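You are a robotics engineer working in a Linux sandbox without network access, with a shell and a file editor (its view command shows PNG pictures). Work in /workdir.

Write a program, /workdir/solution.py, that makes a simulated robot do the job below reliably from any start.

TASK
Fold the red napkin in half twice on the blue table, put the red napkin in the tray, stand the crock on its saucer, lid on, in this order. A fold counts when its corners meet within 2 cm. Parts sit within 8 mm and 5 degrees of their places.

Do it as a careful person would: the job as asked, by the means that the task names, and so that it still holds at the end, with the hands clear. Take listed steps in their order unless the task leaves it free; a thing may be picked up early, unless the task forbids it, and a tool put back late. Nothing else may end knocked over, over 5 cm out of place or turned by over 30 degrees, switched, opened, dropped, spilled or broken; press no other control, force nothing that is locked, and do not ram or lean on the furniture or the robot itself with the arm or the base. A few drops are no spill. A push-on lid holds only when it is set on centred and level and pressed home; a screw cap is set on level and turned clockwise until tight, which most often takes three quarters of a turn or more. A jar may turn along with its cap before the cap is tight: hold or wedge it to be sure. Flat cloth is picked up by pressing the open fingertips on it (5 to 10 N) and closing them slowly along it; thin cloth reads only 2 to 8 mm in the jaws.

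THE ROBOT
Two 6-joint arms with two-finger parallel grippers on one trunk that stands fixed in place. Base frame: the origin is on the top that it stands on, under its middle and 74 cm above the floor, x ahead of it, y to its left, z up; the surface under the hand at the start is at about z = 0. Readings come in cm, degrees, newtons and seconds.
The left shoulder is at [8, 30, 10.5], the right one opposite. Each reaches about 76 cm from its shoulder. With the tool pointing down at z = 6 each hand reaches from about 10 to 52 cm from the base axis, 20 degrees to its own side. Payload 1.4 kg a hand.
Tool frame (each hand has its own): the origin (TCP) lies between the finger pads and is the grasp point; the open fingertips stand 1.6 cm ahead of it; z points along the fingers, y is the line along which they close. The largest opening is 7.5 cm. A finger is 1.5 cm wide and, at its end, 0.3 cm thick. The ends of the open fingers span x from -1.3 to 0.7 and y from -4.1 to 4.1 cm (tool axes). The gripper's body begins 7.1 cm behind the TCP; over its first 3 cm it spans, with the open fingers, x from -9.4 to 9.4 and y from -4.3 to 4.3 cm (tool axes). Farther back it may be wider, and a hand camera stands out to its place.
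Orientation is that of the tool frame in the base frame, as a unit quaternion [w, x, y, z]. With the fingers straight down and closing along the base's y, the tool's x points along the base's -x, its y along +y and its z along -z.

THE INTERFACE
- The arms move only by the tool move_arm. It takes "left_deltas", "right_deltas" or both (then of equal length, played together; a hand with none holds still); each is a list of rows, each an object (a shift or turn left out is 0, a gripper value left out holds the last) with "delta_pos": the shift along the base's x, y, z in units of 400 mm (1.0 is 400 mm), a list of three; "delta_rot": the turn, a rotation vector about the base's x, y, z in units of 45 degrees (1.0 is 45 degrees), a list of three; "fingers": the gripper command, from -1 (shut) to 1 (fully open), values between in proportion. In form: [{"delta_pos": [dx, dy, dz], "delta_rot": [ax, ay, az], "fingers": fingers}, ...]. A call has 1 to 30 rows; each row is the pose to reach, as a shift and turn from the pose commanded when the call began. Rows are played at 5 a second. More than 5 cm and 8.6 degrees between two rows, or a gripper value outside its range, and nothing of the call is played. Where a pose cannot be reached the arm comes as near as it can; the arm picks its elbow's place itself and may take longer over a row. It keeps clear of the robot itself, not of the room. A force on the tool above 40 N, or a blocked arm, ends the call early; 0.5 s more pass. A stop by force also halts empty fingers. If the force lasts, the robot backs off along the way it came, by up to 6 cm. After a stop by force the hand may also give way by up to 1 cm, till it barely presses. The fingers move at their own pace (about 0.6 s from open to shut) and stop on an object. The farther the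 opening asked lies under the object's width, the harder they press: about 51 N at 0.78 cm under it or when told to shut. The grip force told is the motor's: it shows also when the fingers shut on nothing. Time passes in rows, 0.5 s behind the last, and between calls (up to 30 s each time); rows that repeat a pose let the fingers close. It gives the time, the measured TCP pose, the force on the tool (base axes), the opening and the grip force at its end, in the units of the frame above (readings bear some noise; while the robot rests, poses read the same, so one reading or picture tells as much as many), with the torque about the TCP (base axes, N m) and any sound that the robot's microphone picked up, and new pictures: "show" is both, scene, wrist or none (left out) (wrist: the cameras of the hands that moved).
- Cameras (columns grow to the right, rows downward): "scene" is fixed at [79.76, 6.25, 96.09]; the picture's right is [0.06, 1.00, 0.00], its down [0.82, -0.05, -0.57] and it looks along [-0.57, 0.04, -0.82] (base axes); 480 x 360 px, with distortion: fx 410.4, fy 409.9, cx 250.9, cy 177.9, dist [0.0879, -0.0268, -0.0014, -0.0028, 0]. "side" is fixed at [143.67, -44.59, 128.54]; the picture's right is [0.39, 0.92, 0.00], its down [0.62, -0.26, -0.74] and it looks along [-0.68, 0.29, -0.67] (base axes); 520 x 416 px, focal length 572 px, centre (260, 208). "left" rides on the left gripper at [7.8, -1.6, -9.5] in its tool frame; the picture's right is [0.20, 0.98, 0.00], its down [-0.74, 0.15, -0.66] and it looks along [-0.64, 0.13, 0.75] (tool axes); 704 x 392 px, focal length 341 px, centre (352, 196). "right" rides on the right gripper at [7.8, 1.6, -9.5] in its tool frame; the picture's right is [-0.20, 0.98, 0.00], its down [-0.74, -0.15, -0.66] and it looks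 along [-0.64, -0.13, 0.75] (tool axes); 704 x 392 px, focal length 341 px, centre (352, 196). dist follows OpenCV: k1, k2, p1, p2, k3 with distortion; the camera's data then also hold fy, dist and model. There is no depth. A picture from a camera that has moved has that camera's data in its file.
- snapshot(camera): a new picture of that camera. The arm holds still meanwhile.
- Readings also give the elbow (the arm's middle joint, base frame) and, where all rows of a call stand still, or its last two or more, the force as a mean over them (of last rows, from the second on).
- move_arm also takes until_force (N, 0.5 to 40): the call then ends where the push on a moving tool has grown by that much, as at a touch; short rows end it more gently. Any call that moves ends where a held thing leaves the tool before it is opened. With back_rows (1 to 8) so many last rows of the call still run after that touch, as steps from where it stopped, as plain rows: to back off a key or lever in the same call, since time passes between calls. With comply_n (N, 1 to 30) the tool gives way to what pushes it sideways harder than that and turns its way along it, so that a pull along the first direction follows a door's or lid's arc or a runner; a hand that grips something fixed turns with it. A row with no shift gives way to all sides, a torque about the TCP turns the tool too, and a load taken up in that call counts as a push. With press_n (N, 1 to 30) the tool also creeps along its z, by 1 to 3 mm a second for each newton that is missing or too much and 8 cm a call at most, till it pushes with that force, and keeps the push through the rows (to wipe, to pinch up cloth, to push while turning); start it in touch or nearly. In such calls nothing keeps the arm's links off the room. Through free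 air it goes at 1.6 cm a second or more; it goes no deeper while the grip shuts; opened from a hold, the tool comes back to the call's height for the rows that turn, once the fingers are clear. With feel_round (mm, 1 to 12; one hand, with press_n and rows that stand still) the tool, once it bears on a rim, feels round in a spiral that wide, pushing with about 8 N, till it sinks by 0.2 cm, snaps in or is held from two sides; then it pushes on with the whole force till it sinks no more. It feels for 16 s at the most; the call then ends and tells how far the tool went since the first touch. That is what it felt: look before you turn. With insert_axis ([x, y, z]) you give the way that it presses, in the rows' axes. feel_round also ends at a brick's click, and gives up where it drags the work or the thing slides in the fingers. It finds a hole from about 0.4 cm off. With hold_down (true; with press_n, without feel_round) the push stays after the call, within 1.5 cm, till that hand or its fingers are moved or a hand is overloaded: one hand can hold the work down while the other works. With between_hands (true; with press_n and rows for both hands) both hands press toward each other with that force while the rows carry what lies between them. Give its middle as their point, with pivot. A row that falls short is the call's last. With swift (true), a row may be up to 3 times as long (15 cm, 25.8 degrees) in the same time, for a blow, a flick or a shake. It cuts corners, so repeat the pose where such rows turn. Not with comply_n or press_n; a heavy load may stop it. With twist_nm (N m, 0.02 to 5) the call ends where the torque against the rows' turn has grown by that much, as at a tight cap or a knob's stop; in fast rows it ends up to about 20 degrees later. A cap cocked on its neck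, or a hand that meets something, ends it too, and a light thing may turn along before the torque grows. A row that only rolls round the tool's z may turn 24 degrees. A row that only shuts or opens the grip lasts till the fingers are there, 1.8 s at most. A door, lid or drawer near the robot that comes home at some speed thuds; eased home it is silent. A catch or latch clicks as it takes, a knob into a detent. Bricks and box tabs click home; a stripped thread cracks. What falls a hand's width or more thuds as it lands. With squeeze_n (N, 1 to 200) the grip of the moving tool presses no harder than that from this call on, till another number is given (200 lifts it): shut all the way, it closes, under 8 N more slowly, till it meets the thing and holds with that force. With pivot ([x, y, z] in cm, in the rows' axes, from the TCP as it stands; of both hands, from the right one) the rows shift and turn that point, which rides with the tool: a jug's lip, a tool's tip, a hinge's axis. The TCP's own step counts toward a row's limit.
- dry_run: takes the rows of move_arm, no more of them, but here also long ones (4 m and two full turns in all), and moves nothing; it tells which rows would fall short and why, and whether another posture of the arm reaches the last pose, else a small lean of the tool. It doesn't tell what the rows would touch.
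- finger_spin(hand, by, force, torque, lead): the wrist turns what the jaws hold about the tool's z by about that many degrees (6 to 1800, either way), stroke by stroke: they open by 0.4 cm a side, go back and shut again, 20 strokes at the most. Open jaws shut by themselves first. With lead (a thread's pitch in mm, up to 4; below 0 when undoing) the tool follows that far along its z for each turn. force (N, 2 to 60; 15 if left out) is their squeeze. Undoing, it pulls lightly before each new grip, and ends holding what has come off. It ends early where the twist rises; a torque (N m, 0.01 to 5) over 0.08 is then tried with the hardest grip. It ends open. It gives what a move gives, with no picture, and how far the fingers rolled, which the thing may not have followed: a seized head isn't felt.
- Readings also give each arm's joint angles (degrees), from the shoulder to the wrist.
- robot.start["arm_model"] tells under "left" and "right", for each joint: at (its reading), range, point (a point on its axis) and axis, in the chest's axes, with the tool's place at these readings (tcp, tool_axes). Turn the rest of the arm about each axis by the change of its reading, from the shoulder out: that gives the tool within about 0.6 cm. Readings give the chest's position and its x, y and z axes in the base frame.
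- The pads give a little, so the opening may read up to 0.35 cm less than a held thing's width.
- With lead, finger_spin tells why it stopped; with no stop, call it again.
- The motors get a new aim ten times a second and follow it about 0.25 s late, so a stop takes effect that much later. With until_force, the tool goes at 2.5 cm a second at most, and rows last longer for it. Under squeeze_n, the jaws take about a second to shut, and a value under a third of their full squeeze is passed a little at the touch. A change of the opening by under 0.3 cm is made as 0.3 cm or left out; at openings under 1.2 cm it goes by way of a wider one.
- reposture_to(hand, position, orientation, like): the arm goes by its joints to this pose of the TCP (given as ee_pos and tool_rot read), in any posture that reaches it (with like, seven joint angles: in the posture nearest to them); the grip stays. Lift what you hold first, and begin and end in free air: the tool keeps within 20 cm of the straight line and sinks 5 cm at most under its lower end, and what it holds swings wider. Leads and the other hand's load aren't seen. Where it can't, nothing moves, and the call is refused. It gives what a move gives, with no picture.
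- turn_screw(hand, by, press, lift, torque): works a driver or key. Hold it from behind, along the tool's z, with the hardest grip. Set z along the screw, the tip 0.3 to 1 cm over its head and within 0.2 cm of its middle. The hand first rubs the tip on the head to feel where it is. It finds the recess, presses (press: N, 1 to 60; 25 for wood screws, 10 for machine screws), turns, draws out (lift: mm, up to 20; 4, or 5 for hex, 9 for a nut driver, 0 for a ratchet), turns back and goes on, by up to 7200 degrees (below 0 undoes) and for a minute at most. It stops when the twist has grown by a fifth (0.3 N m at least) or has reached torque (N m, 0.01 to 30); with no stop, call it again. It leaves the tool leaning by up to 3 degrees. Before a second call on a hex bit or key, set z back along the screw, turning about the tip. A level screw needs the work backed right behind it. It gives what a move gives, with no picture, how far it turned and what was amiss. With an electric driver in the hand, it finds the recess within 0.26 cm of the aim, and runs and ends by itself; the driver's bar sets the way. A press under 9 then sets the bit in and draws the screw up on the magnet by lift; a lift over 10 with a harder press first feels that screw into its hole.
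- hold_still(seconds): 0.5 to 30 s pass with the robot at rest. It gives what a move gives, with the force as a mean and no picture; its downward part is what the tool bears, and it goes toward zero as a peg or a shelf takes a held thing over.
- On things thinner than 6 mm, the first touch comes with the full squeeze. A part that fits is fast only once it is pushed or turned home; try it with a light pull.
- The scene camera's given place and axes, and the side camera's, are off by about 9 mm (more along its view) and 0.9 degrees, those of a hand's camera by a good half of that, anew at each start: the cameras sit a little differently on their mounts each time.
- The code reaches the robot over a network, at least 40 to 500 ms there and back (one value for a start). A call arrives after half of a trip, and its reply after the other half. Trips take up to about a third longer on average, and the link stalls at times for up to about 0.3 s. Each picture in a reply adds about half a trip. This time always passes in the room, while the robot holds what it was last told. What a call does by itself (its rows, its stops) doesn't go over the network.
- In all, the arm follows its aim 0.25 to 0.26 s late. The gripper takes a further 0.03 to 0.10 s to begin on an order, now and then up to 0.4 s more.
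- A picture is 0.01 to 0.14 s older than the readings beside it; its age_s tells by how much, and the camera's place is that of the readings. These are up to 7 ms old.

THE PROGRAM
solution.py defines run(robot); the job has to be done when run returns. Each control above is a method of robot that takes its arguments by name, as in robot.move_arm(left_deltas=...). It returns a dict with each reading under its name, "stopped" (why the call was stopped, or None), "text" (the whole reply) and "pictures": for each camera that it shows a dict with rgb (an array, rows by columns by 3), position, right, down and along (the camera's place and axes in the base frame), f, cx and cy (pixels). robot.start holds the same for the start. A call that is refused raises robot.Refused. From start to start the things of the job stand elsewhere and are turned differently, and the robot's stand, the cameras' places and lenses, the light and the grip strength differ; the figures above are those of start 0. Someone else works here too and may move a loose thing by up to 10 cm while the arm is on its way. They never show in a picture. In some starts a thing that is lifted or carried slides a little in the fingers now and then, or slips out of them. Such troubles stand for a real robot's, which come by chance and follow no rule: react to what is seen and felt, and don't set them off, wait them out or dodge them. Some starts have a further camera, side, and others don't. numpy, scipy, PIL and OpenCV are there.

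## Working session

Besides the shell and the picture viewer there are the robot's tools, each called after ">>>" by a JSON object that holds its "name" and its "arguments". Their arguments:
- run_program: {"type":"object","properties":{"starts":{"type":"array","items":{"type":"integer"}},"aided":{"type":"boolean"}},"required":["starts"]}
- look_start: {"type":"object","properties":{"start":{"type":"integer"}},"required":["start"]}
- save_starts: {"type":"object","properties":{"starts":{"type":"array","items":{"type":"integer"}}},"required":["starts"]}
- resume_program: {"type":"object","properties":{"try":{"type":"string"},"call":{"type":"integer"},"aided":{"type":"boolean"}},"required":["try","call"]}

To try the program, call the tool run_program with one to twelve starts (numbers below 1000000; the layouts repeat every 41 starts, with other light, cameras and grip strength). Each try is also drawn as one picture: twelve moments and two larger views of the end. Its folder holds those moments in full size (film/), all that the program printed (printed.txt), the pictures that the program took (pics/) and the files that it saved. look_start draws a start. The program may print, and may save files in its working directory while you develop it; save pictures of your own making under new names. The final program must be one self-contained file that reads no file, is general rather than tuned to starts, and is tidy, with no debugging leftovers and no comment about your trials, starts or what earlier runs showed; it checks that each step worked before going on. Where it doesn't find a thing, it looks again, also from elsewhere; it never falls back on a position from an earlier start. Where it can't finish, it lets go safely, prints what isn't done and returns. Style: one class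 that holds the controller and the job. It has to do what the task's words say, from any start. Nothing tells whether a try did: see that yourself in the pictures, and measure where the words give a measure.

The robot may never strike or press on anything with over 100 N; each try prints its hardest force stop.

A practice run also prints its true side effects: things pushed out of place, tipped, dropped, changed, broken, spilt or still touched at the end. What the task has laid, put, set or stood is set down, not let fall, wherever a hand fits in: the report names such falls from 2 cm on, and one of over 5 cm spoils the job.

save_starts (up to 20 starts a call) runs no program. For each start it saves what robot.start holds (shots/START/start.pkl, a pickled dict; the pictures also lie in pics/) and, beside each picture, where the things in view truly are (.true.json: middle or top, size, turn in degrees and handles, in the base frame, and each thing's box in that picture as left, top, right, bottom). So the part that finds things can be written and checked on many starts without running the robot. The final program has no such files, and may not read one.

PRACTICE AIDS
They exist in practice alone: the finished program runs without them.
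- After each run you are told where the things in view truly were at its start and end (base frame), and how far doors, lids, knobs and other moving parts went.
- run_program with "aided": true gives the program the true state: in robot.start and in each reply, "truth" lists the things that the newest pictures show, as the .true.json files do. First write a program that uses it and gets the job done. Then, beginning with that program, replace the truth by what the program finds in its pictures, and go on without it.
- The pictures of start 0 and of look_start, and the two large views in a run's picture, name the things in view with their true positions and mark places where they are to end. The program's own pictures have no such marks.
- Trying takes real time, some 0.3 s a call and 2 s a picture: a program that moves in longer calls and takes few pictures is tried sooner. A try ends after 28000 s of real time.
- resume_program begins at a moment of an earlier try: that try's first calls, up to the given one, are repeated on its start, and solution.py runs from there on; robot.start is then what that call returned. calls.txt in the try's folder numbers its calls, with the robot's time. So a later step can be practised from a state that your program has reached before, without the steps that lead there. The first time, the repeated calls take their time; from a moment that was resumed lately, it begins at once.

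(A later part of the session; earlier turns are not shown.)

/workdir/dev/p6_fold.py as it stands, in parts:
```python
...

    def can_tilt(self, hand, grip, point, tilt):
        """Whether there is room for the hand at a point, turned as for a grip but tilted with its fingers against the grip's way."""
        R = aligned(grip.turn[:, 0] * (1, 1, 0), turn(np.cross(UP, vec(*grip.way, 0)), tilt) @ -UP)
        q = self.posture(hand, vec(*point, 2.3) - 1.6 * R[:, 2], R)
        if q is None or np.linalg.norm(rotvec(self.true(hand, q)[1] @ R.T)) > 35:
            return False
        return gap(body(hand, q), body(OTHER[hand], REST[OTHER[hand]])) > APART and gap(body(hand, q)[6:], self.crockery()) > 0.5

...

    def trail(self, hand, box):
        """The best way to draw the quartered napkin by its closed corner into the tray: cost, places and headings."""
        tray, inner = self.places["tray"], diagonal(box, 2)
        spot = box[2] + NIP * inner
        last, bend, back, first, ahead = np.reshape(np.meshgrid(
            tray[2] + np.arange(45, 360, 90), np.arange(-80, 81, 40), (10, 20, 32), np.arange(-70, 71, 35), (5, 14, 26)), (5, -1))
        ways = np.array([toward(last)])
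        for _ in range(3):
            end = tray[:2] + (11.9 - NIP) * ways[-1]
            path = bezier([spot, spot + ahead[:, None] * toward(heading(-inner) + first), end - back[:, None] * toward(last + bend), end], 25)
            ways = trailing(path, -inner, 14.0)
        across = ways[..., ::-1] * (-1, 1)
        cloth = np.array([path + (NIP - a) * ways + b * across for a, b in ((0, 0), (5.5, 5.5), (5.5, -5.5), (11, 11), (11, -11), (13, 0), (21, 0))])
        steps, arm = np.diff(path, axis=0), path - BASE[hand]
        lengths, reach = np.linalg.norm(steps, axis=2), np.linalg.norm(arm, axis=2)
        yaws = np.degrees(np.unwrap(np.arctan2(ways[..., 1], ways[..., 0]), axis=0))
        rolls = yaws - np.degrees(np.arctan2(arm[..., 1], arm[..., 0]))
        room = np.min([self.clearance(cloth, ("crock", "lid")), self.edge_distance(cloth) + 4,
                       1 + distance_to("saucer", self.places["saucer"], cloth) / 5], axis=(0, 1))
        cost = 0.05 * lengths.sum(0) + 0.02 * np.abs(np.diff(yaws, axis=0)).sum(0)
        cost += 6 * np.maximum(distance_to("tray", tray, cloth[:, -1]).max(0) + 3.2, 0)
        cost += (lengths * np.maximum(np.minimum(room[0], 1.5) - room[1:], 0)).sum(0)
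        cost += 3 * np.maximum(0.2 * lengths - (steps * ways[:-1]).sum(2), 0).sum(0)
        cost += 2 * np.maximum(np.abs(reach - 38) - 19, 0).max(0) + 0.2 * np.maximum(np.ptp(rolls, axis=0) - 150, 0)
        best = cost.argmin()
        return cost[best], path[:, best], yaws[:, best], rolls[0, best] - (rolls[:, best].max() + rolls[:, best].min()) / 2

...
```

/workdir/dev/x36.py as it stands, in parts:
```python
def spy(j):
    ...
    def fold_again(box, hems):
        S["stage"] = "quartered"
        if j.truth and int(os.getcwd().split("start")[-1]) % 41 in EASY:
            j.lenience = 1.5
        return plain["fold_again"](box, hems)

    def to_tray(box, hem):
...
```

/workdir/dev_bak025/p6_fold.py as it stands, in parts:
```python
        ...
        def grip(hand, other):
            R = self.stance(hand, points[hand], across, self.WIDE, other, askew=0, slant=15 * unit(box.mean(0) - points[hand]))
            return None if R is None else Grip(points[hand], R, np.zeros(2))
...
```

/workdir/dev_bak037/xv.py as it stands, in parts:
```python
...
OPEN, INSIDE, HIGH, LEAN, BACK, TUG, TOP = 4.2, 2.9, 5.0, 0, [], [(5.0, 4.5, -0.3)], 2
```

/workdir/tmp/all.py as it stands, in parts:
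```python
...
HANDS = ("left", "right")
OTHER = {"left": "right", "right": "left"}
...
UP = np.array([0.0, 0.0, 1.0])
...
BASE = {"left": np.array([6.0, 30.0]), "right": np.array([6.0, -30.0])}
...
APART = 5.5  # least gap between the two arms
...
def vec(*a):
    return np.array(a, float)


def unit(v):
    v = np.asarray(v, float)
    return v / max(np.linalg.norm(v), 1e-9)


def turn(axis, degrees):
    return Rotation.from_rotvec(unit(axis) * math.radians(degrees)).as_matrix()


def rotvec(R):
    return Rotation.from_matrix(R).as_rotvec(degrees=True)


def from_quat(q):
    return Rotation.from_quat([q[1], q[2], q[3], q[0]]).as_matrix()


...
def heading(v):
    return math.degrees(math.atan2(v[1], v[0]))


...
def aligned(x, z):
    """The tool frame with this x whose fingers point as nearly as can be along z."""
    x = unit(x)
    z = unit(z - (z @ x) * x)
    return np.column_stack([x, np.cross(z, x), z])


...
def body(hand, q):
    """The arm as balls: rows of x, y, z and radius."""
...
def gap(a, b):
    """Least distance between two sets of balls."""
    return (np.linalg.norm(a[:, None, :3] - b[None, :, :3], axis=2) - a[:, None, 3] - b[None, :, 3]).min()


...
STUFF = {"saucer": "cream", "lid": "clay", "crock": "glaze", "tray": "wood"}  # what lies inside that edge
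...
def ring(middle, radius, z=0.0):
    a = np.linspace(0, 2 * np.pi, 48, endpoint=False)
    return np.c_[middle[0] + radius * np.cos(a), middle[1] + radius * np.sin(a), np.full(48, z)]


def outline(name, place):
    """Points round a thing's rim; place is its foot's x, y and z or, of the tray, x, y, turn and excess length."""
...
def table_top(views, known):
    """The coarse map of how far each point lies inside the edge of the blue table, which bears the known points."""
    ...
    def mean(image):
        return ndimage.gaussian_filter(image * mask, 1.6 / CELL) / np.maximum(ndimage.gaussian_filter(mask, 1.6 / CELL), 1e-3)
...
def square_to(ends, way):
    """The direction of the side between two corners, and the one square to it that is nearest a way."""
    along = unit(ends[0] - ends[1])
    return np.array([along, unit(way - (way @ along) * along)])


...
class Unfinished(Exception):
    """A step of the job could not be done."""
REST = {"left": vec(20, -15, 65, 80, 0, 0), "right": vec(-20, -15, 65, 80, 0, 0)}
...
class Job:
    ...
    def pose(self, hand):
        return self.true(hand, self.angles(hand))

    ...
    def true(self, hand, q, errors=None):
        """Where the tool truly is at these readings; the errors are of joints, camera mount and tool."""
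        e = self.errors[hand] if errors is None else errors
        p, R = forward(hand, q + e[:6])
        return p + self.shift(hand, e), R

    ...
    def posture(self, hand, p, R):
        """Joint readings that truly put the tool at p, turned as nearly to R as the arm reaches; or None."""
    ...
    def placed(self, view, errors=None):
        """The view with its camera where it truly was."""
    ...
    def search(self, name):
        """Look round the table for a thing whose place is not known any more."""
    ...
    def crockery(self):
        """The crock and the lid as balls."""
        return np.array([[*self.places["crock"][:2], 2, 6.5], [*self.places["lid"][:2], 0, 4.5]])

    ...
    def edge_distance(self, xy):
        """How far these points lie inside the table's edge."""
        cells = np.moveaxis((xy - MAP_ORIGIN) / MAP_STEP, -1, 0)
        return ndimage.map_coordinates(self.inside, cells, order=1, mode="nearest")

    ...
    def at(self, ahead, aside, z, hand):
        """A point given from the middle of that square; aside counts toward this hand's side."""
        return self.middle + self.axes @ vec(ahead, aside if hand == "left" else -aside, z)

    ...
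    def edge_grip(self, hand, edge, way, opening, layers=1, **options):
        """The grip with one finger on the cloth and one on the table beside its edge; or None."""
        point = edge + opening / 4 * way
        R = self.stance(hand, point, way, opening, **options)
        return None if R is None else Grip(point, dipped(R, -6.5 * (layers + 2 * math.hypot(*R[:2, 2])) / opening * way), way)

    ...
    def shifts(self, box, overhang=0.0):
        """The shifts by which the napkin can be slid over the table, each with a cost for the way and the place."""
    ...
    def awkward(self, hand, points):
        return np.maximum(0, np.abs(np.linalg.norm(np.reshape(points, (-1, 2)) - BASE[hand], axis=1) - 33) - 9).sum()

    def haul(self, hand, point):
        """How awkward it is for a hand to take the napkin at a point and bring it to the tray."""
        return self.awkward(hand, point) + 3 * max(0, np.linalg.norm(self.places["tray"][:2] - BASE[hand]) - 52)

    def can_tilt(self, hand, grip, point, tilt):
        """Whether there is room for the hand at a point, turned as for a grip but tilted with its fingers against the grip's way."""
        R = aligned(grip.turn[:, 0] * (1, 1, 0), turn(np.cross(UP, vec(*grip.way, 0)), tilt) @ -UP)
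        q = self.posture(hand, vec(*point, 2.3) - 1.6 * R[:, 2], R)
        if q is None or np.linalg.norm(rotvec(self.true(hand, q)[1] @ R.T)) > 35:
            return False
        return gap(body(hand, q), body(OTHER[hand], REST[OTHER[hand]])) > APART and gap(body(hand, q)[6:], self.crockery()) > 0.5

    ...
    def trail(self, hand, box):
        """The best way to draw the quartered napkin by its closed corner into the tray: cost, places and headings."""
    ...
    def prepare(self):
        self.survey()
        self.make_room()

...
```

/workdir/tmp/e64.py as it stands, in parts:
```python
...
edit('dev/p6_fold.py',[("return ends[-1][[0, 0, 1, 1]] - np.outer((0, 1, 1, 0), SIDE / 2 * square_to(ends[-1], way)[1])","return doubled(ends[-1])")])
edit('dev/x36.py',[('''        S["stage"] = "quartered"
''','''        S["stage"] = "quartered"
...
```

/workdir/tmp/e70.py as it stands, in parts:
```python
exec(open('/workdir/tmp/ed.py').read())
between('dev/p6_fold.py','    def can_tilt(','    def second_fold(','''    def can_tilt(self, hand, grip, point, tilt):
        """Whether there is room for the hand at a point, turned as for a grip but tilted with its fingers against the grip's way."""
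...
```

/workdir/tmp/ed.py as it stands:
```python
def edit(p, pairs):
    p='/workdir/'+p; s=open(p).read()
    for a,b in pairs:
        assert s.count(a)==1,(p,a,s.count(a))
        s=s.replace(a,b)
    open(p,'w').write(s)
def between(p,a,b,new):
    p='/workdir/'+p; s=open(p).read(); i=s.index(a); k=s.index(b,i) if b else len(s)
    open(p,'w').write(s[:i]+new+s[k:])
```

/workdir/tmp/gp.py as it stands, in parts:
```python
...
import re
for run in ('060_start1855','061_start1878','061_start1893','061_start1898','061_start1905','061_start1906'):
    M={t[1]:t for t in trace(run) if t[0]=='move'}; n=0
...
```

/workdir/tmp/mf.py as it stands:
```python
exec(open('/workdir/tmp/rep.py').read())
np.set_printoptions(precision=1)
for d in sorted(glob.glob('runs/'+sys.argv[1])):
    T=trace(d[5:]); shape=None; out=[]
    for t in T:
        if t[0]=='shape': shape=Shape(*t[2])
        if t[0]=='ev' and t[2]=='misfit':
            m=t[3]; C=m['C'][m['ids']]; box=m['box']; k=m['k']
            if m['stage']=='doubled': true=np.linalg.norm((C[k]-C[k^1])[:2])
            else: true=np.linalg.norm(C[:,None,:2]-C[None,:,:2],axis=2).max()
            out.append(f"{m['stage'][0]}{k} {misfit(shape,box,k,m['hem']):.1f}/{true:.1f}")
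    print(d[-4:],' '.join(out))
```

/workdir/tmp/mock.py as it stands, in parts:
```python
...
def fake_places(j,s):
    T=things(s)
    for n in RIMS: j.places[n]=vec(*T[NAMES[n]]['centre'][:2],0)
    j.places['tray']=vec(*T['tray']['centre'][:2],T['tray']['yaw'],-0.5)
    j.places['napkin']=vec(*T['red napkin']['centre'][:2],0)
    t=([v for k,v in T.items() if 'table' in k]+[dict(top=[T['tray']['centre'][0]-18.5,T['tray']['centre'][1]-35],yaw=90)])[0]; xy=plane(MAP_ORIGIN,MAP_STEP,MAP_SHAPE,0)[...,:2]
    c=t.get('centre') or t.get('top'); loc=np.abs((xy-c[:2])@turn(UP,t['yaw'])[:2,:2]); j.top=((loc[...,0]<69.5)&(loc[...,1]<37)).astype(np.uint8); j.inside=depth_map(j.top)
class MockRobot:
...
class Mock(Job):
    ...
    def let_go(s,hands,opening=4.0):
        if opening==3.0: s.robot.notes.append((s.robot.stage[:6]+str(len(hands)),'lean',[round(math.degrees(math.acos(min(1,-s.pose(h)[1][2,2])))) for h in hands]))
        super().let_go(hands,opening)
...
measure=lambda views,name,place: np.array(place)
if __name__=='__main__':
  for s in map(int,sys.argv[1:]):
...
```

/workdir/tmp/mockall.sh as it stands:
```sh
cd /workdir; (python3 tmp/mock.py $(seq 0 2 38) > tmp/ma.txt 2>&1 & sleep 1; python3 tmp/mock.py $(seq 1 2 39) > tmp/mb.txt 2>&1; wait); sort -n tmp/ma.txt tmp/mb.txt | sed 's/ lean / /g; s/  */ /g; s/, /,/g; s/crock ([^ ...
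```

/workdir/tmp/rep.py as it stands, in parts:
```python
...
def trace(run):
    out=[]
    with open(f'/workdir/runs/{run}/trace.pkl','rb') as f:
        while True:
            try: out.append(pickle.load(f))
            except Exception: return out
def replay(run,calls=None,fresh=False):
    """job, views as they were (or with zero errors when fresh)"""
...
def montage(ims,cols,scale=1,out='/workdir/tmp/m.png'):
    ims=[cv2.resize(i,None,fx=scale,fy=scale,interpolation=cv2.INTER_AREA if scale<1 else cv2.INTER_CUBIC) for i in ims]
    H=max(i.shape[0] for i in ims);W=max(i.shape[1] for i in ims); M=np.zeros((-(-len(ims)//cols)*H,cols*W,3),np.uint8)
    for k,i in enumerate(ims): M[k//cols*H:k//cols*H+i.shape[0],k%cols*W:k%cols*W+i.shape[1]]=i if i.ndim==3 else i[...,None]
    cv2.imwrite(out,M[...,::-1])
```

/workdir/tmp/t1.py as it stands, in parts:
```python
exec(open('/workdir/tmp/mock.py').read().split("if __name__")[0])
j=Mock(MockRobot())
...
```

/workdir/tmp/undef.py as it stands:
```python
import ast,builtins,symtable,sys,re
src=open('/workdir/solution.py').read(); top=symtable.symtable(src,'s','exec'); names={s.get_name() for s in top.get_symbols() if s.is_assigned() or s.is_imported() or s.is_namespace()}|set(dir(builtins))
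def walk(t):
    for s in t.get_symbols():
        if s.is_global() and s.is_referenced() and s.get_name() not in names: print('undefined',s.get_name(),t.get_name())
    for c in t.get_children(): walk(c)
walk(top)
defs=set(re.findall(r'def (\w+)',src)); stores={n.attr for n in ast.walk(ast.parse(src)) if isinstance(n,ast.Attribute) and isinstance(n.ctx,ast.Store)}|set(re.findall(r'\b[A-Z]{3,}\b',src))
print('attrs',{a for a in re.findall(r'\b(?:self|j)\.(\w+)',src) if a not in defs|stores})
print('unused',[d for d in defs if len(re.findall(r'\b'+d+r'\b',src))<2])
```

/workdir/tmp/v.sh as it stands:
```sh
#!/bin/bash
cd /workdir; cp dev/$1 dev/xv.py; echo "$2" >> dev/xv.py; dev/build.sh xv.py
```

```bash
cd /workdir; cat > tmp/e71.py <<'E'
exec(open('/workdir/tmp/ed.py').read())
edit('dev/p6_fold.py',[
('''        R = aligned(grip.turn[:, 0] * (1, 1, 0), turn(np.cross(UP, vec(*grip.way, 0)), tilt) @ -UP)
''','''        axis = np.cross(UP, vec(*grip.way, 0))
        R = aligned(np.sign(grip.turn[:, 0] @ axis) * axis, turn(axis, tilt) @ -UP)
'''),
('''        if q is None or np.linalg.norm(rotvec(self.true(hand, q)[1] @ R.T)) > 35:
''','''        if q is None or (np.abs(self.true(hand, q)[1][:, 2] @ R[:, :2]) > (0.45, 0.1)).any():
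''')])
E
python3 tmp/e71.py; (timeout 200 python3 tmp/mock.py 0 3 7 12 18 20 22 > tmp/ma.txt & timeout 200 python3 tmp/mock.py 2 13 23 25 29 17 32 > tmp/mb.txt; wait);  sort -n tmp/ma.txt tmp/mb.txt | sed 's/ lean / /g; s/  */ /g; s/, /,/g; s/spread2 [^;]*;//; s/ ; / /g' | cut -c1-290
```

```text
0 [37.5 11.5] 0 l room 3.7 t 334 cpu 9  f2 [-16,-4] r56; carry_2 [17,26]; f2 [0,0] r56; carry_1 [57]; T [0,0] l 8.9 135 48; to_tra1 [1]; crock (right,-1,0,0,0); lid (right,-1,0,-60,-80);
2 [32. 12.5] 0 l room 4.2 t 338 cpu 8  take_side self left; f2 [-14,2] l30; carry_2 [22,22]; f2 [0,0] l30; carry_1 [25]; T [0,0] l 10.8 135 48; to_tra1 [1]; crock (right,-1,0,0,0); lid (right,-1,0,-60,-80);
3 [33. 9.5] 0 l room 2.9 t 334 cpu 7  f2 [-4,-4] r56; carry_2 [22,22]; f2 [0,0] r56; carry_1 [56]; T [0,0] l 4.9 135 133; to_tra1 [1]; crock (right,-1,0,0,0); lid (right,-1,0,-80,-80);
7 [38. 16.5] 0 l room 0.9 t 353 cpu 9  f2 [-16,0] l56WRONG; carry_2 [17,33]; f2 [-4,-2] l30; f2 [0,0] l30; carry_1 [25]; T [0,0] l 7.8 135 49; to_tra1 [1]; crock (right,-1,0,-40,-40); lid (right,-1,15,-40,-40);
12 [37.5 12. ] 0 l room 0.1 t 351 cpu 9  f2 [-16,0] l56WRONG; carry_2 [16,28]; f2 [-4,-6] r56; f2 [0,-10] r56; f2 [0,0] r56; carry_1 [57]; T [0,0] l 9.0 135 49; to_tra1 [1]; crock (right,-1,0,0,0); lid (right,-1,10,-40,-40);
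13 [38.5 13.5] 0 l room 2.8 t 333 cpu 7  f2 [-12,4] l30; carry_2 [16,30]; f2 [0,0] l30; carry_1 [25]; T [0,0] l 5.2 135 48; to_tra1 [1]; crock (right,-1,0,-20,-20); lid (right,-1,20,60,0);
17 [ 32.5 -15.5] 0 r room 3.9 t 398 cpu 11 MAKEWAY crock; crock (right,-1,0,-60,-60);  take_side self right; f2 [-10,0] r56; carry_2 [25,19]; f2 [0,0] r56; carry_1 [56]; T [0,0] l 42.2 135 129; to_tra1 [1]; crock (right,-1,30,20,0); lid (left,-1,5,0,0);
18 [ 35.5 -18.5] 0 r room 0.6 t 372 cpu 11  spread NOGRIP; f2 [-14,0] r30WRONG; carry_2 [30,17]; f2 [-8,-2] r56; f2 [0,0] r56; carry_over self right; carry_1 [56]; T [8,14] l 3.6 135 46; T [0,0] l 3.6 135 46; to_tra1 [1]; crock (right,-1,0,0,0); lid (right,-1,0,0,0);
20 [34.5 18.5] -5 l room 3.6 t 368 cpu 10 MAKEWAY lid; lid (right,-1,0,-60,-60);  f2 [-8,10] l56; carry_2 [12,27]; f2 [0,0] l56; carry_1 [51]; T [0,0] l 32.2 130 -1; to_tra1 [46]; crock (left,1,0,60,0); stack self left; lid (right,-1,0,0,0);
22 [33. 9.] 0 l room 3.3 t 337 cpu 7  f2 [-12,-2] r56; carry_2 [17,22]; f2 [0,0] r56; carry_1 [56]; T [0,0] l 6.6 135 132; to_tra1 [1]; crock (right,-1,0,0,0); lid (right,-1,0,-80,-100);
23 [31.5 2. ] 0 l room 4.3 t 362 cpu 7 MAKEWAY lid; lid (right,-1,0,0,0);  f2 [-14,-2] r56; carry_2 [21,21]; f2 [0,0] r56; carry_1 [57]; T [0,0] l 9.6 135 128; to_tra1 [1]; crock (right,-1,0,20,0); lid (right,-1,0,-60,-60);
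25 [29. 7.5] 0 l room 2.7 t 337 cpu 10  f2 [-12,6] l30; carry_2 [21,21]; f2 [0,0] l30; carry_1 [24]; T [0,0] l 5.6 135 133; to_tra1 [1]; crock (right,-1,0,0,0); lid (right,-1,0,-40,-40);
29 [33.5 -9. ] 0 r room 2.8 t 383 cpu 7  f2 [-12,-2] r56; carry_2 [22,17]; f2 [0,0] r56; carry_1 [56]; T [6,10] l 43.7 135 131; T [0,0] l 43.7 135 131; to_tra1 [1]; crock (left,1,35,-20,-20); lid (left,-1,0,-80,-80);
32 [ 38. -18.5] 0 r room 0.5 t 390 cpu 10  f2 [-12,-4] r56; carry_2 [26,17]; f2 [0,0] r56; carry_1 [56]; T [0,16] l 33.8 135 134; T [0,0] l 33.8 135 134; to_tra1 [1]; crock (left,1,0,20,60); lid (left,-1,15,-40,-40);
```

```bash
cd /workdir; cat > tmp/t2.py <<'E'
exec(open('/workdir/tmp/mock.py').read().split("if __name__")[0])
for s in map(int,sys.argv[1:]):
    j=Mock(MockRobot()); fake_places(j,s); j.robot.thick=0.2; j.prepare(); self=j
    box=np.array([j.at(u,v,0,'left')[:2] for u,v in ((12,15.7),(-3.7,15.7),(-3.7,-15.7),(12,-15.7))]); shifts=j.shifts(box); best={}
    options=[]
    for n,(shift,cost) in enumerate(shifts):
        middle=box.mean(0)+shift; cost+=min(self.haul(h,middle) for h in HANDS)/2
        for ks in ((0,1,3,2),(3,2,0,1)):
            ends=(box[list(ks)]+shift).reshape(2,2,2).mean(1); facing=unit(ends[0]-middle)@unit(self.places['tray'][:2]-middle)
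            options+=[(cost+self.awkward(h,ends),n,h,ks,t,facing) for h in HANDS for t in (56,44)]
    for c,n,hand,ks,t,f in sorted(options):
        key=hand[0]+str(t)+('W' if ks[0] else '')
        if key in best or c>32 or (t==44 and key.replace('44','56') in best): continue
        start,end=(box[list(ks)]+shifts[n][0]).reshape(2,2,2); way=square_to(start,end[0]-start[0])[1]
        grip=self.edge_grip(hand,start.mean(0),way,6.0,2,other=REST[OTHER[hand]],askew=10)
        if grip and self.can_tilt(hand,grip,end.mean(0)-4*way,t):
            q=np.vstack([end,end[::-1]-15.7*way]); tc=min(j.trail(h,q)[0]+j.haul(h,q[2])/2 for h in HANDS)
            best[key]=f"{key} {c:.0f} {shifts[n][0].astype(int).tolist()} r{np.linalg.norm(start.mean(0)-BASE[hand]):.0f} T{tc:.0f}"
    print(s,j.middle[:2],' | '.join(best.values()),flush=True)
E
(timeout 200 python3 tmp/t2.py 0 2 5 7 12 13 > tmp/ma.txt & timeout 200 python3 tmp/t2.py 14 25 37 20 19 6 > tmp/mb.txt; wait); cat tmp/ma.txt tmp/mb.txt
```

```text
0 [37.5 11.5] l44W 4 [-10, 2] r41 T43 | l56W 4 [-10, 2] r41 T43 | r44 28 [-12, -4] r58 T9 | r56 28 [-12, -4] r58 T9
2 [32.  12.5] l44W 3 [0, 0] r45 T35 | l56W 3 [0, 0] r45 T35
5 [37.  13.5] l44W 4 [-4, 4] r42 T30 | l56W 4 [-4, 4] r42 T30 | r44 18 [-8, -10] r56 T6 | r56 19 [-6, -10] r57 T6
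7 [38.  16.5] l44W 11 [-16, -2] r37 T47 | l56W 11 [-16, -2] r37 T47
12 [37.5 12. ] l44W 14 [-12, 0] r41 T48 | l56W 14 [-12, 0] r41 T48
13 [38.5 13.5] l44W 4 [-6, 4] r42 T30 | l56W 4 [-6, 4] r42 T30
14 [32.5 21.5] l44W 0 [0, 0] r39 T37 | l56W 0 [0, 0] r39 T37 | l44 3 [0, 4] r33 T6 | l56 4 [0, 10] r35 T6
25 [29.   7.5] l44W 4 [-2, 6] r41 T44 | l56W 4 [-2, 6] r41 T44 | r44 25 [-8, -2] r55 T6 | r56 25 [-8, -2] r55 T6
37 [36.5 18. ] l44W 1 [0, 0] r43 T23 | l56W 1 [0, 0] r43 T23
20 [34.5 18.5] l44W 13 [0, 0] r42 T49 | l56W 13 [0, 0] r42 T49 | l44 16 [-2, 4] r33 T47 | l56 17 [-4, 10] r33 T47
19 [30.5 16. ] l44W 15 [-8, 0] r36 T60 | l56W 15 [-8, 0] r36 T60
6 [31. 30.] l44 0 [0, 0] r34 T7 | l56 0 [0, 0] r34 T7 | l44W 0 [0, 0] r32 T25 | l56W 4 [-6, -2] r28 T40
```

```bash
cd /workdir; ls runs/026*/ | head -12; d=$(ls -d runs/026* | head -1); grep -A12 "> fold_again" $d/log.txt | cut -c1-200 | head -16; python3 - <<'E'
import glob,pickle,collections
exec(open('/workdir/tmp/rep.py').read())
T=trace(sorted(glob.glob('runs/026*'))[0][5:]); print(collections.Counter(t[0] for t in T))
E
```

```text
runs/026_start1804/:
calls.txt
film
film.png
log.txt
pics
printed.txt
solution.py
trace.pkl

runs/026_start1806/:
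calls.txt
[167 232s] > fold_again [[38.1, 29.0], [22.3, 26.8], [28.0, -4.8], [44.0, -1.3]] ([0.9, 0.8] [0.9, -0.4] [-0.4, -0.5] [-0.4, 0.8])
[174 244s]  pinch left [30.4, 26.4] at [30.76 23.44  0.13] op 6.0 y [-0.1, 1.0, -0.0] z [0.0, -0.0, -1.0] w 0.31 corner 2 at 6.4
[176 244s]  P pinched (2.0, 30.0) 0-1 [-1.7 -0.3] z 1.2 0.1 at [44.  -1.1] 3-2 [ 1.4 -1. ] z 2.9 2.1 at [35.1 27.5] top 3.1
[181 250s]  P held (2.1, 9.7) [0.  0.  1.2] [1.6 0.7 0.1] [-2.9  7.7  5.1] [-2.3  6.4  6.2] top 6.2
[181 250s]  let_go {'left': '[35.8, 0.9, 2.3]'}
[181 250s]     nap held [[42.4, -1.8, 1.2], [44.0, -1.1, 0.1], [39.5, 5.9, 5.1], [40.1, 4.6, 6.2]] 0.27 6.2 sides 2.1 1.8 | 9.7 8.4 diag 9.1 9.2
[185 254s]  P released (1.7, 2.2) [0.  0.  0.8] [1.5 0.9 0.1] [1.4 1.7 0.4] [1.3 1.  0.2] top 2.3
[185 254s]  > smooth (([35.9, -2.3] [-0.2, 1.0]))
[194 265s]   P stroked (1.8, 2.3) [0.  0.  0.8] [1.6 0.9 0.1] [1.5 1.7 0.4] [1.4 1.  0.2] top 2.3
[194 265s]  > smooth (([44.0, -1.3] [-0.8, 0.6]))
[201 274s]   P stroked (2.0, 2.5) [0.  0.  0.8] [1.6 1.  0.1] [1.8 1.6 0.2] [1.5 1.1 0.2] top 2.2
[206 278s]  map area 261 box [[41.0, 12.5], [24.9, 8.8], [28.4, -6.5], [44.5, -3.4]] sides [16.55 15.64 16.37 16.28] blunt [0.41 0.46 0.38 1.05] ragged 0.64
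[206 278s]     nap  [[42.4, -3.8, 0.8], [44.0, -2.8, 0.1], [44.2, -2.2, 0.2], [43.9, -2.7, 0.2]] 0.27 2.2 sides 2.0 0.6 | 0.6 2.0 diag 2.5 0.2
Counter({'move': 240, 'view': 84, 'ev': 19, 'shape': 17, 'zone': 1})
```

```bash
cd /workdir; cat > tmp/t3.py <<'E'
exec(open('/workdir/tmp/rep.py').read())
import re
for f in sorted(glob.glob('runs/0[2-6]*/log.txt')):
    L=open(f).read().split('\n'); I=[i for i,l in enumerate(L) if '> fold_again' in l]
    if not I: continue
    M={t[1]:t for t in trace(f.split('/')[1]) if t[0]=='move'}
    for i in I:
        blk=L[i+1:i+16]; p=[re.search(r'pinch (\w+) \[(.*?), (.*?)\].* op (\S+) .* w (\S+)',x) for x in blk]; p=[x for x in p if x]
        g=[(k,re.match(r'\[(\d+) .*let_go',x)) for k,x in enumerate(blk)]; g=[x for x in g if x[1]]
        if not p or not g: continue
        h=p[0][1]; st=M[max(k for k in M if k<=int(g[0][1][1]))][3]; R=from_quat(st[h+'_tool_rot']); way=unit(vec(*st[h+'_ee_pos'])[:2]-vec(float(p[0][2]),float(p[0][3])))
        z=R[:,2]; tilt=math.degrees(math.atan2(-z[:2]@way,-z[2]))
        N=[re.search(r'nap +(\[\[.*\]\])',x) for x in L[i+g[0][0]+3:i+40]]; N=[x for x in N if x]
        if not N: continue
        C=np.array(eval(N[0][1])); print(f[5:8],f[14:18],h[0],f"way {way[1]:+.0f} tilt {tilt:.0f} w {p[0][5]} xy {spatial.distance.pdist(C[:,:2]).max():.1f}")
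E
timeout 250 python3 tmp/t3.py | sort -k7 -n | paste - - -
```

```text
023 1129 l way -1 tilt -5 w 0.16 xy 30.3	023 864/ l way -1 tilt -3 w 0.07 xy 30.8	023 1263 l way -1 tilt -2 w 0.18 xy 31.8
025 1446 r way -1 tilt -2 w 0.21 xy 29.9	023 1218 r way -1 tilt -1 w 0.17 xy 30.8	025 1402 r way +1 tilt -1 w 0.24 xy 32.4
025 1667 l way +1 tilt -1 w 0.73 xy 32.4	023 1038 l way -1 tilt -0 w 0.28 xy 31.3	025 1491 l way +1 tilt 0 w 0.16 xy 30.7
025 1534 r way +1 tilt -0 w 0.25 xy 31.8	025 1357 l way +1 tilt 1 w 0.21 xy 30.8	025 1579 r way -1 tilt 1 w 0.25 xy 30.9
023 952/ r way -0 tilt 13 w 0.19 xy 30.8	053 1804 l way -1 tilt 13 w 0.47 xy 2.4	026 1807 l way -1 tilt 15 w 0.22 xy 2.2
060 1868 l way -1 tilt 15 w 0.22 xy 2.8	061 1878 l way -1 tilt 15 w 0.31 xy 3.6	061 1878 l way -1 tilt 16 w 0.42 xy 1.7
026 1819 l way -1 tilt 18 w 0.37 xy 8.8	025 1622 l way -1 tilt 20 w 0.48 xy 5.0	052 1804 l way -1 tilt 20 w 0.29 xy 2.2
026 1804 l way -1 tilt 21 w 0.31 xy 2.4	061 1906 l way -1 tilt 21 w 0.26 xy 2.5	026 1815 l way -1 tilt 22 w 0.32 xy 2.4
026 1826 l way -1 tilt 22 w 0.3 xy 2.0	021 540/ l way -1 tilt 24 w 0.23 xy 5.0	025 1797 r way +1 tilt 24 w 0.42 xy 4.9
026 1817 l way -1 tilt 24 w 0.4 xy 1.6	026 1806 l way -1 tilt 27 w 0.21 xy 1.6	060 1846 r way -1 tilt 28 w 0.4 xy 1.7
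061 1918 r way -1 tilt 28 w 0.18 xy 23.0	054 1804 l way +1 tilt 29 w 0.26 xy 10.8	060 1849 r way -1 tilt 29 w 0.27 xy 3.7
060 1871 r way -1 tilt 30 w 0.68 xy 1.4	061 1912 r way -1 tilt 30 w 0.76 xy 15.2	061 1915 r way -1 tilt 30 w 0.32 xy 1.0
060 1874 r way -1 tilt 31 w 0.27 xy 1.7	026 1809 l way -1 tilt 32 w 0.36 xy 1.2	026 1813 r way -1 tilt 55 w 0.28 xy 2.7
026 1834 r way -1 tilt 55 w 0.63 xy 0.9		
```

```bash
cd /workdir; cat > tmp/e72.py <<'E'
exec(open('/workdir/tmp/ed.py').read())
between('dev/p6_fold.py','    def can_tilt(','    def trail(','''    def tilt_at(self, hand, point, way):
        """How far there is room to tilt a hand at a point, its fingers against a way, and how far its joints then let it."""
        axis = np.cross(UP, vec(*way, 0))
        for tilt in (56, 44, 30):
            R = aligned(np.sign(axis[:2] @ (BASE[hand] - point)) * axis, turn(axis, tilt) @ -UP)
            q = self.posture(hand, vec(*point, 2.3) - 1.6 * R[:, 2], R)
            if q is not None:
                balls, z = body(hand, q), self.true(hand, q)[1][:, 2]
                if gap(balls, body(OTHER[hand], REST[OTHER[hand]])) > APART and gap(balls[6:], self.crockery()) > 0.5:
                    return tilt, heading((-z[2], -z[:2] @ way))
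        return None, -math.inf

    def second_fold(self, box, shifts):
        """The best way to fold the doubled napkin after one of these shifts.

        Gives shift, hand, grip, which corners go to which, and the tilt at the release, which lets the gathered edge spring out.
        """
        options, least, best = [], math.inf, None
        for n, (shift, cost) in enumerate(shifts):
            middle = box.mean(0) + shift
            cost += min(self.haul(h, middle) for h in HANDS) / 2
            for ks in ((0, 1, 3, 2), (3, 2, 0, 1)):
                ends = (box[list(ks)] + shift).reshape(2, 2, 2).mean(1)
                facing = unit(ends[0] - middle) @ unit(self.places["tray"][:2] - middle)
                options += [(cost + self.awkward(h, ends) + 40 * max(0, 0.3 - facing), n, h, ks) for h in HANDS]
        for cost, n, hand, ks in sorted(options):
            if cost >= least:
                break
            start, end = (box[list(ks)] + shifts[n][0]).reshape(2, 2, 2)
            way = square_to(start, end[0] - start[0])[1]
            tilt, reached = self.tilt_at(hand, end.mean(0) - 4 * way, way)
            cost += max(0, 50 - reached) / 3
            grip = cost < least and self.edge_grip(hand, start.mean(0), way, 6.0, 2, other=REST[OTHER[hand]], askew=10)
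            if grip:
                least, best = cost, (shifts[n][0], hand, grip, ks, tilt)
        if best is None:
            raise Unfinished("the doubled napkin is out of reach")
        return best

''')
edit('tmp/mock.py',[("[round(math.degrees(math.acos(min(1,-s.pose(h)[1][2,2])))) for h in hands]","[round(math.degrees(math.atan2(abs(s.pose(h)[1][len(hands)%2,2]),-s.pose(h)[1][2,2]))) for h in hands]")])
E
python3 tmp/e72.py; (timeout 200 python3 tmp/mock.py 0 3 7 12 37 > tmp/ma.txt & timeout 200 python3 tmp/mock.py 2 13 5 25 14 > tmp/mb.txt; wait);  sort -n tmp/ma.txt tmp/mb.txt | sed 's/ lean / /g; s/  */ /g; s/, /,/g; s/spread2 [^;]*;//; s/ ; / /g; s/crock (.*//' | cut -c1-290
```

```text
0 [37.5 11.5] 0 l room 3.7 t 334 cpu 6  f2 [-12,2] l56; carry_2 [3,3]; f2 [0,0] l56; carry_1 [31]; T [0,0] l 5.7 135 48; to_tra1 [0]; 
2 [32. 12.5] 0 l room 4.2 t 333 cpu 7  take_side self left; f2 [-8,0] l56; carry_2 [15,8]; f2 [0,0] l56; carry_1 [29]; T [0,0] l 5.3 135 133; to_tra1 [1]; 
3 [33. 9.5] 0 l room 2.9 t 340 cpu 6  f2 [-10,0] l56; carry_2 [15,8]; f2 [0,0] l56; carry_1 [25]; T [0,0] l 5.5 135 134; to_tra1 [1]; 
5 [37. 13.5] 0 l room 4.1 t 326 cpu 6  f2 [-8,4] l56; carry_2 [4,3]; f2 [0,0] l56; carry_1 [37]; T [0,0] l 4.9 135 47; to_tra1 [1]; 
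7 [38. 16.5] 0 l room 0.9 t 353 cpu 9  f2 [-16,0] l56WRONG; carry_2 [7,8]; f2 [-2,-2] l56; f2 [0,0] l56; carry_1 [31]; T [0,0] l 7.3 135 47; to_tra1 [0]; 
12 [37.5 12. ] 0 l room 0.1 t 349 cpu 9  f2 [-16,0] l56WRONG; carry_2 [3,4]; f2 [-4,-4] l56; f2 [0,-12] r56; f2 [0,0] l56; carry_1 [23]; T [0,0] l 8.6 135 49; to_tra1 [0]; 
13 [38.5 13.5] 0 l room 2.8 t 330 cpu 6  f2 [-10,4] l56; carry_2 [0,6]; f2 [0,0] l56; carry_1 [36]; T [0,0] l 4.8 135 48; to_tra1 [1]; 
14 [32.5 21.5] 0 l room 3.8 t 348 cpu 9 MAKEWAY lid; lid (left,-1,0,0,0);  carry_2 [12,3]; f2 [0,0] l56; carry_1 [42]; T [0,0] l 5.2 135 133; to_tra1 [1]; 
25 [29. 7.5] 0 l room 2.7 t 334 cpu 7  f2 [-4,6] l56; carry_2 [18,14]; f2 [0,0] l56; carry_1 [30]; T [0,0] l 4.6 135 134; to_tra1 [1]; 
37 [36.5 18. ] -5 l room 3.4 t 332 cpu 6  f2 [-6,0] l56; carry_2 [7,2]; f2 [0,0] l56; carry_1 [39]; T [0,0] l 4.2 130 48; to_tra1 [1]; 
```

```bash
cd /workdir; python3 - <<'E'
exec(open('/workdir/tmp/ed.py').read())
edit('dev/x36.py',[('''        return plain["fold_again"](box, hems)
''','''        ids = S["ids"]
        r = plain["fold_again"](box, hems)
        if r is None:
            S.update(ids=ids, stage="doubled", frame=None)
            j.log("PUT BACK")
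        return r
''')])
E
cat > tmp/t4.py <<'E'
exec(open('/workdir/tmp/rep.py').read())
ims=[]
for run in ('061_start1898','061_start1905'):
    T=trace(run); z=[t for t in T if t[0]=='zone'][0]
    j,V=replay(run,calls=range(0,z[1]+1)); last=[t for t in T if t[0]=='view' and t[1]>z[1]][0]; j.errors,j.places=last[5],last[6]
    known=[ring(p,5) for p in (np.zeros(2),*BASE.values())]+[outline(n,j.places[n]) for n in STUFF]
    j.inside=table_top([j.placed(v) for v in V],np.vstack(known)[:,:2])
    im=np.dstack([(z[2]['inside']>0)*255,(j.inside>0)*255,(j.inside>0)*0]).astype(np.uint8)[::-1,::-1]; ims.append(im)
    print(run,[round(float(j.edge_distance(vec(x,0)[None])[0]),1) for x in (0,10,20,40,45,50,55)])
montage(ims,2)
E
rm -f tmp/m.png; timeout 100 python3 tmp/t4.py; timeout 100 python3 tmp/mf.py '061_start1915'; tmp/v.sh x36.py 'LIMIT, EASY = 900, ()'; python3 tmp/undef.py
```

```text
061_start1898 [4.3, 13.8, 23.4, 15.7, 10.9, 6.2, 1.4]
061_start1905 [4.3, 13.8, 23.4, 5.7, 0.9, -4.3, -9.1]
1915 d0 0.6/0.4 d3 0.7/0.7 d0 0.4/0.4 d3 0.5/0.7 q0 0.8/1.0 t0 1.1/1.2
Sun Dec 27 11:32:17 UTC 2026
import ok
attrs set()
unused ['pairs', '__getattr__']
```

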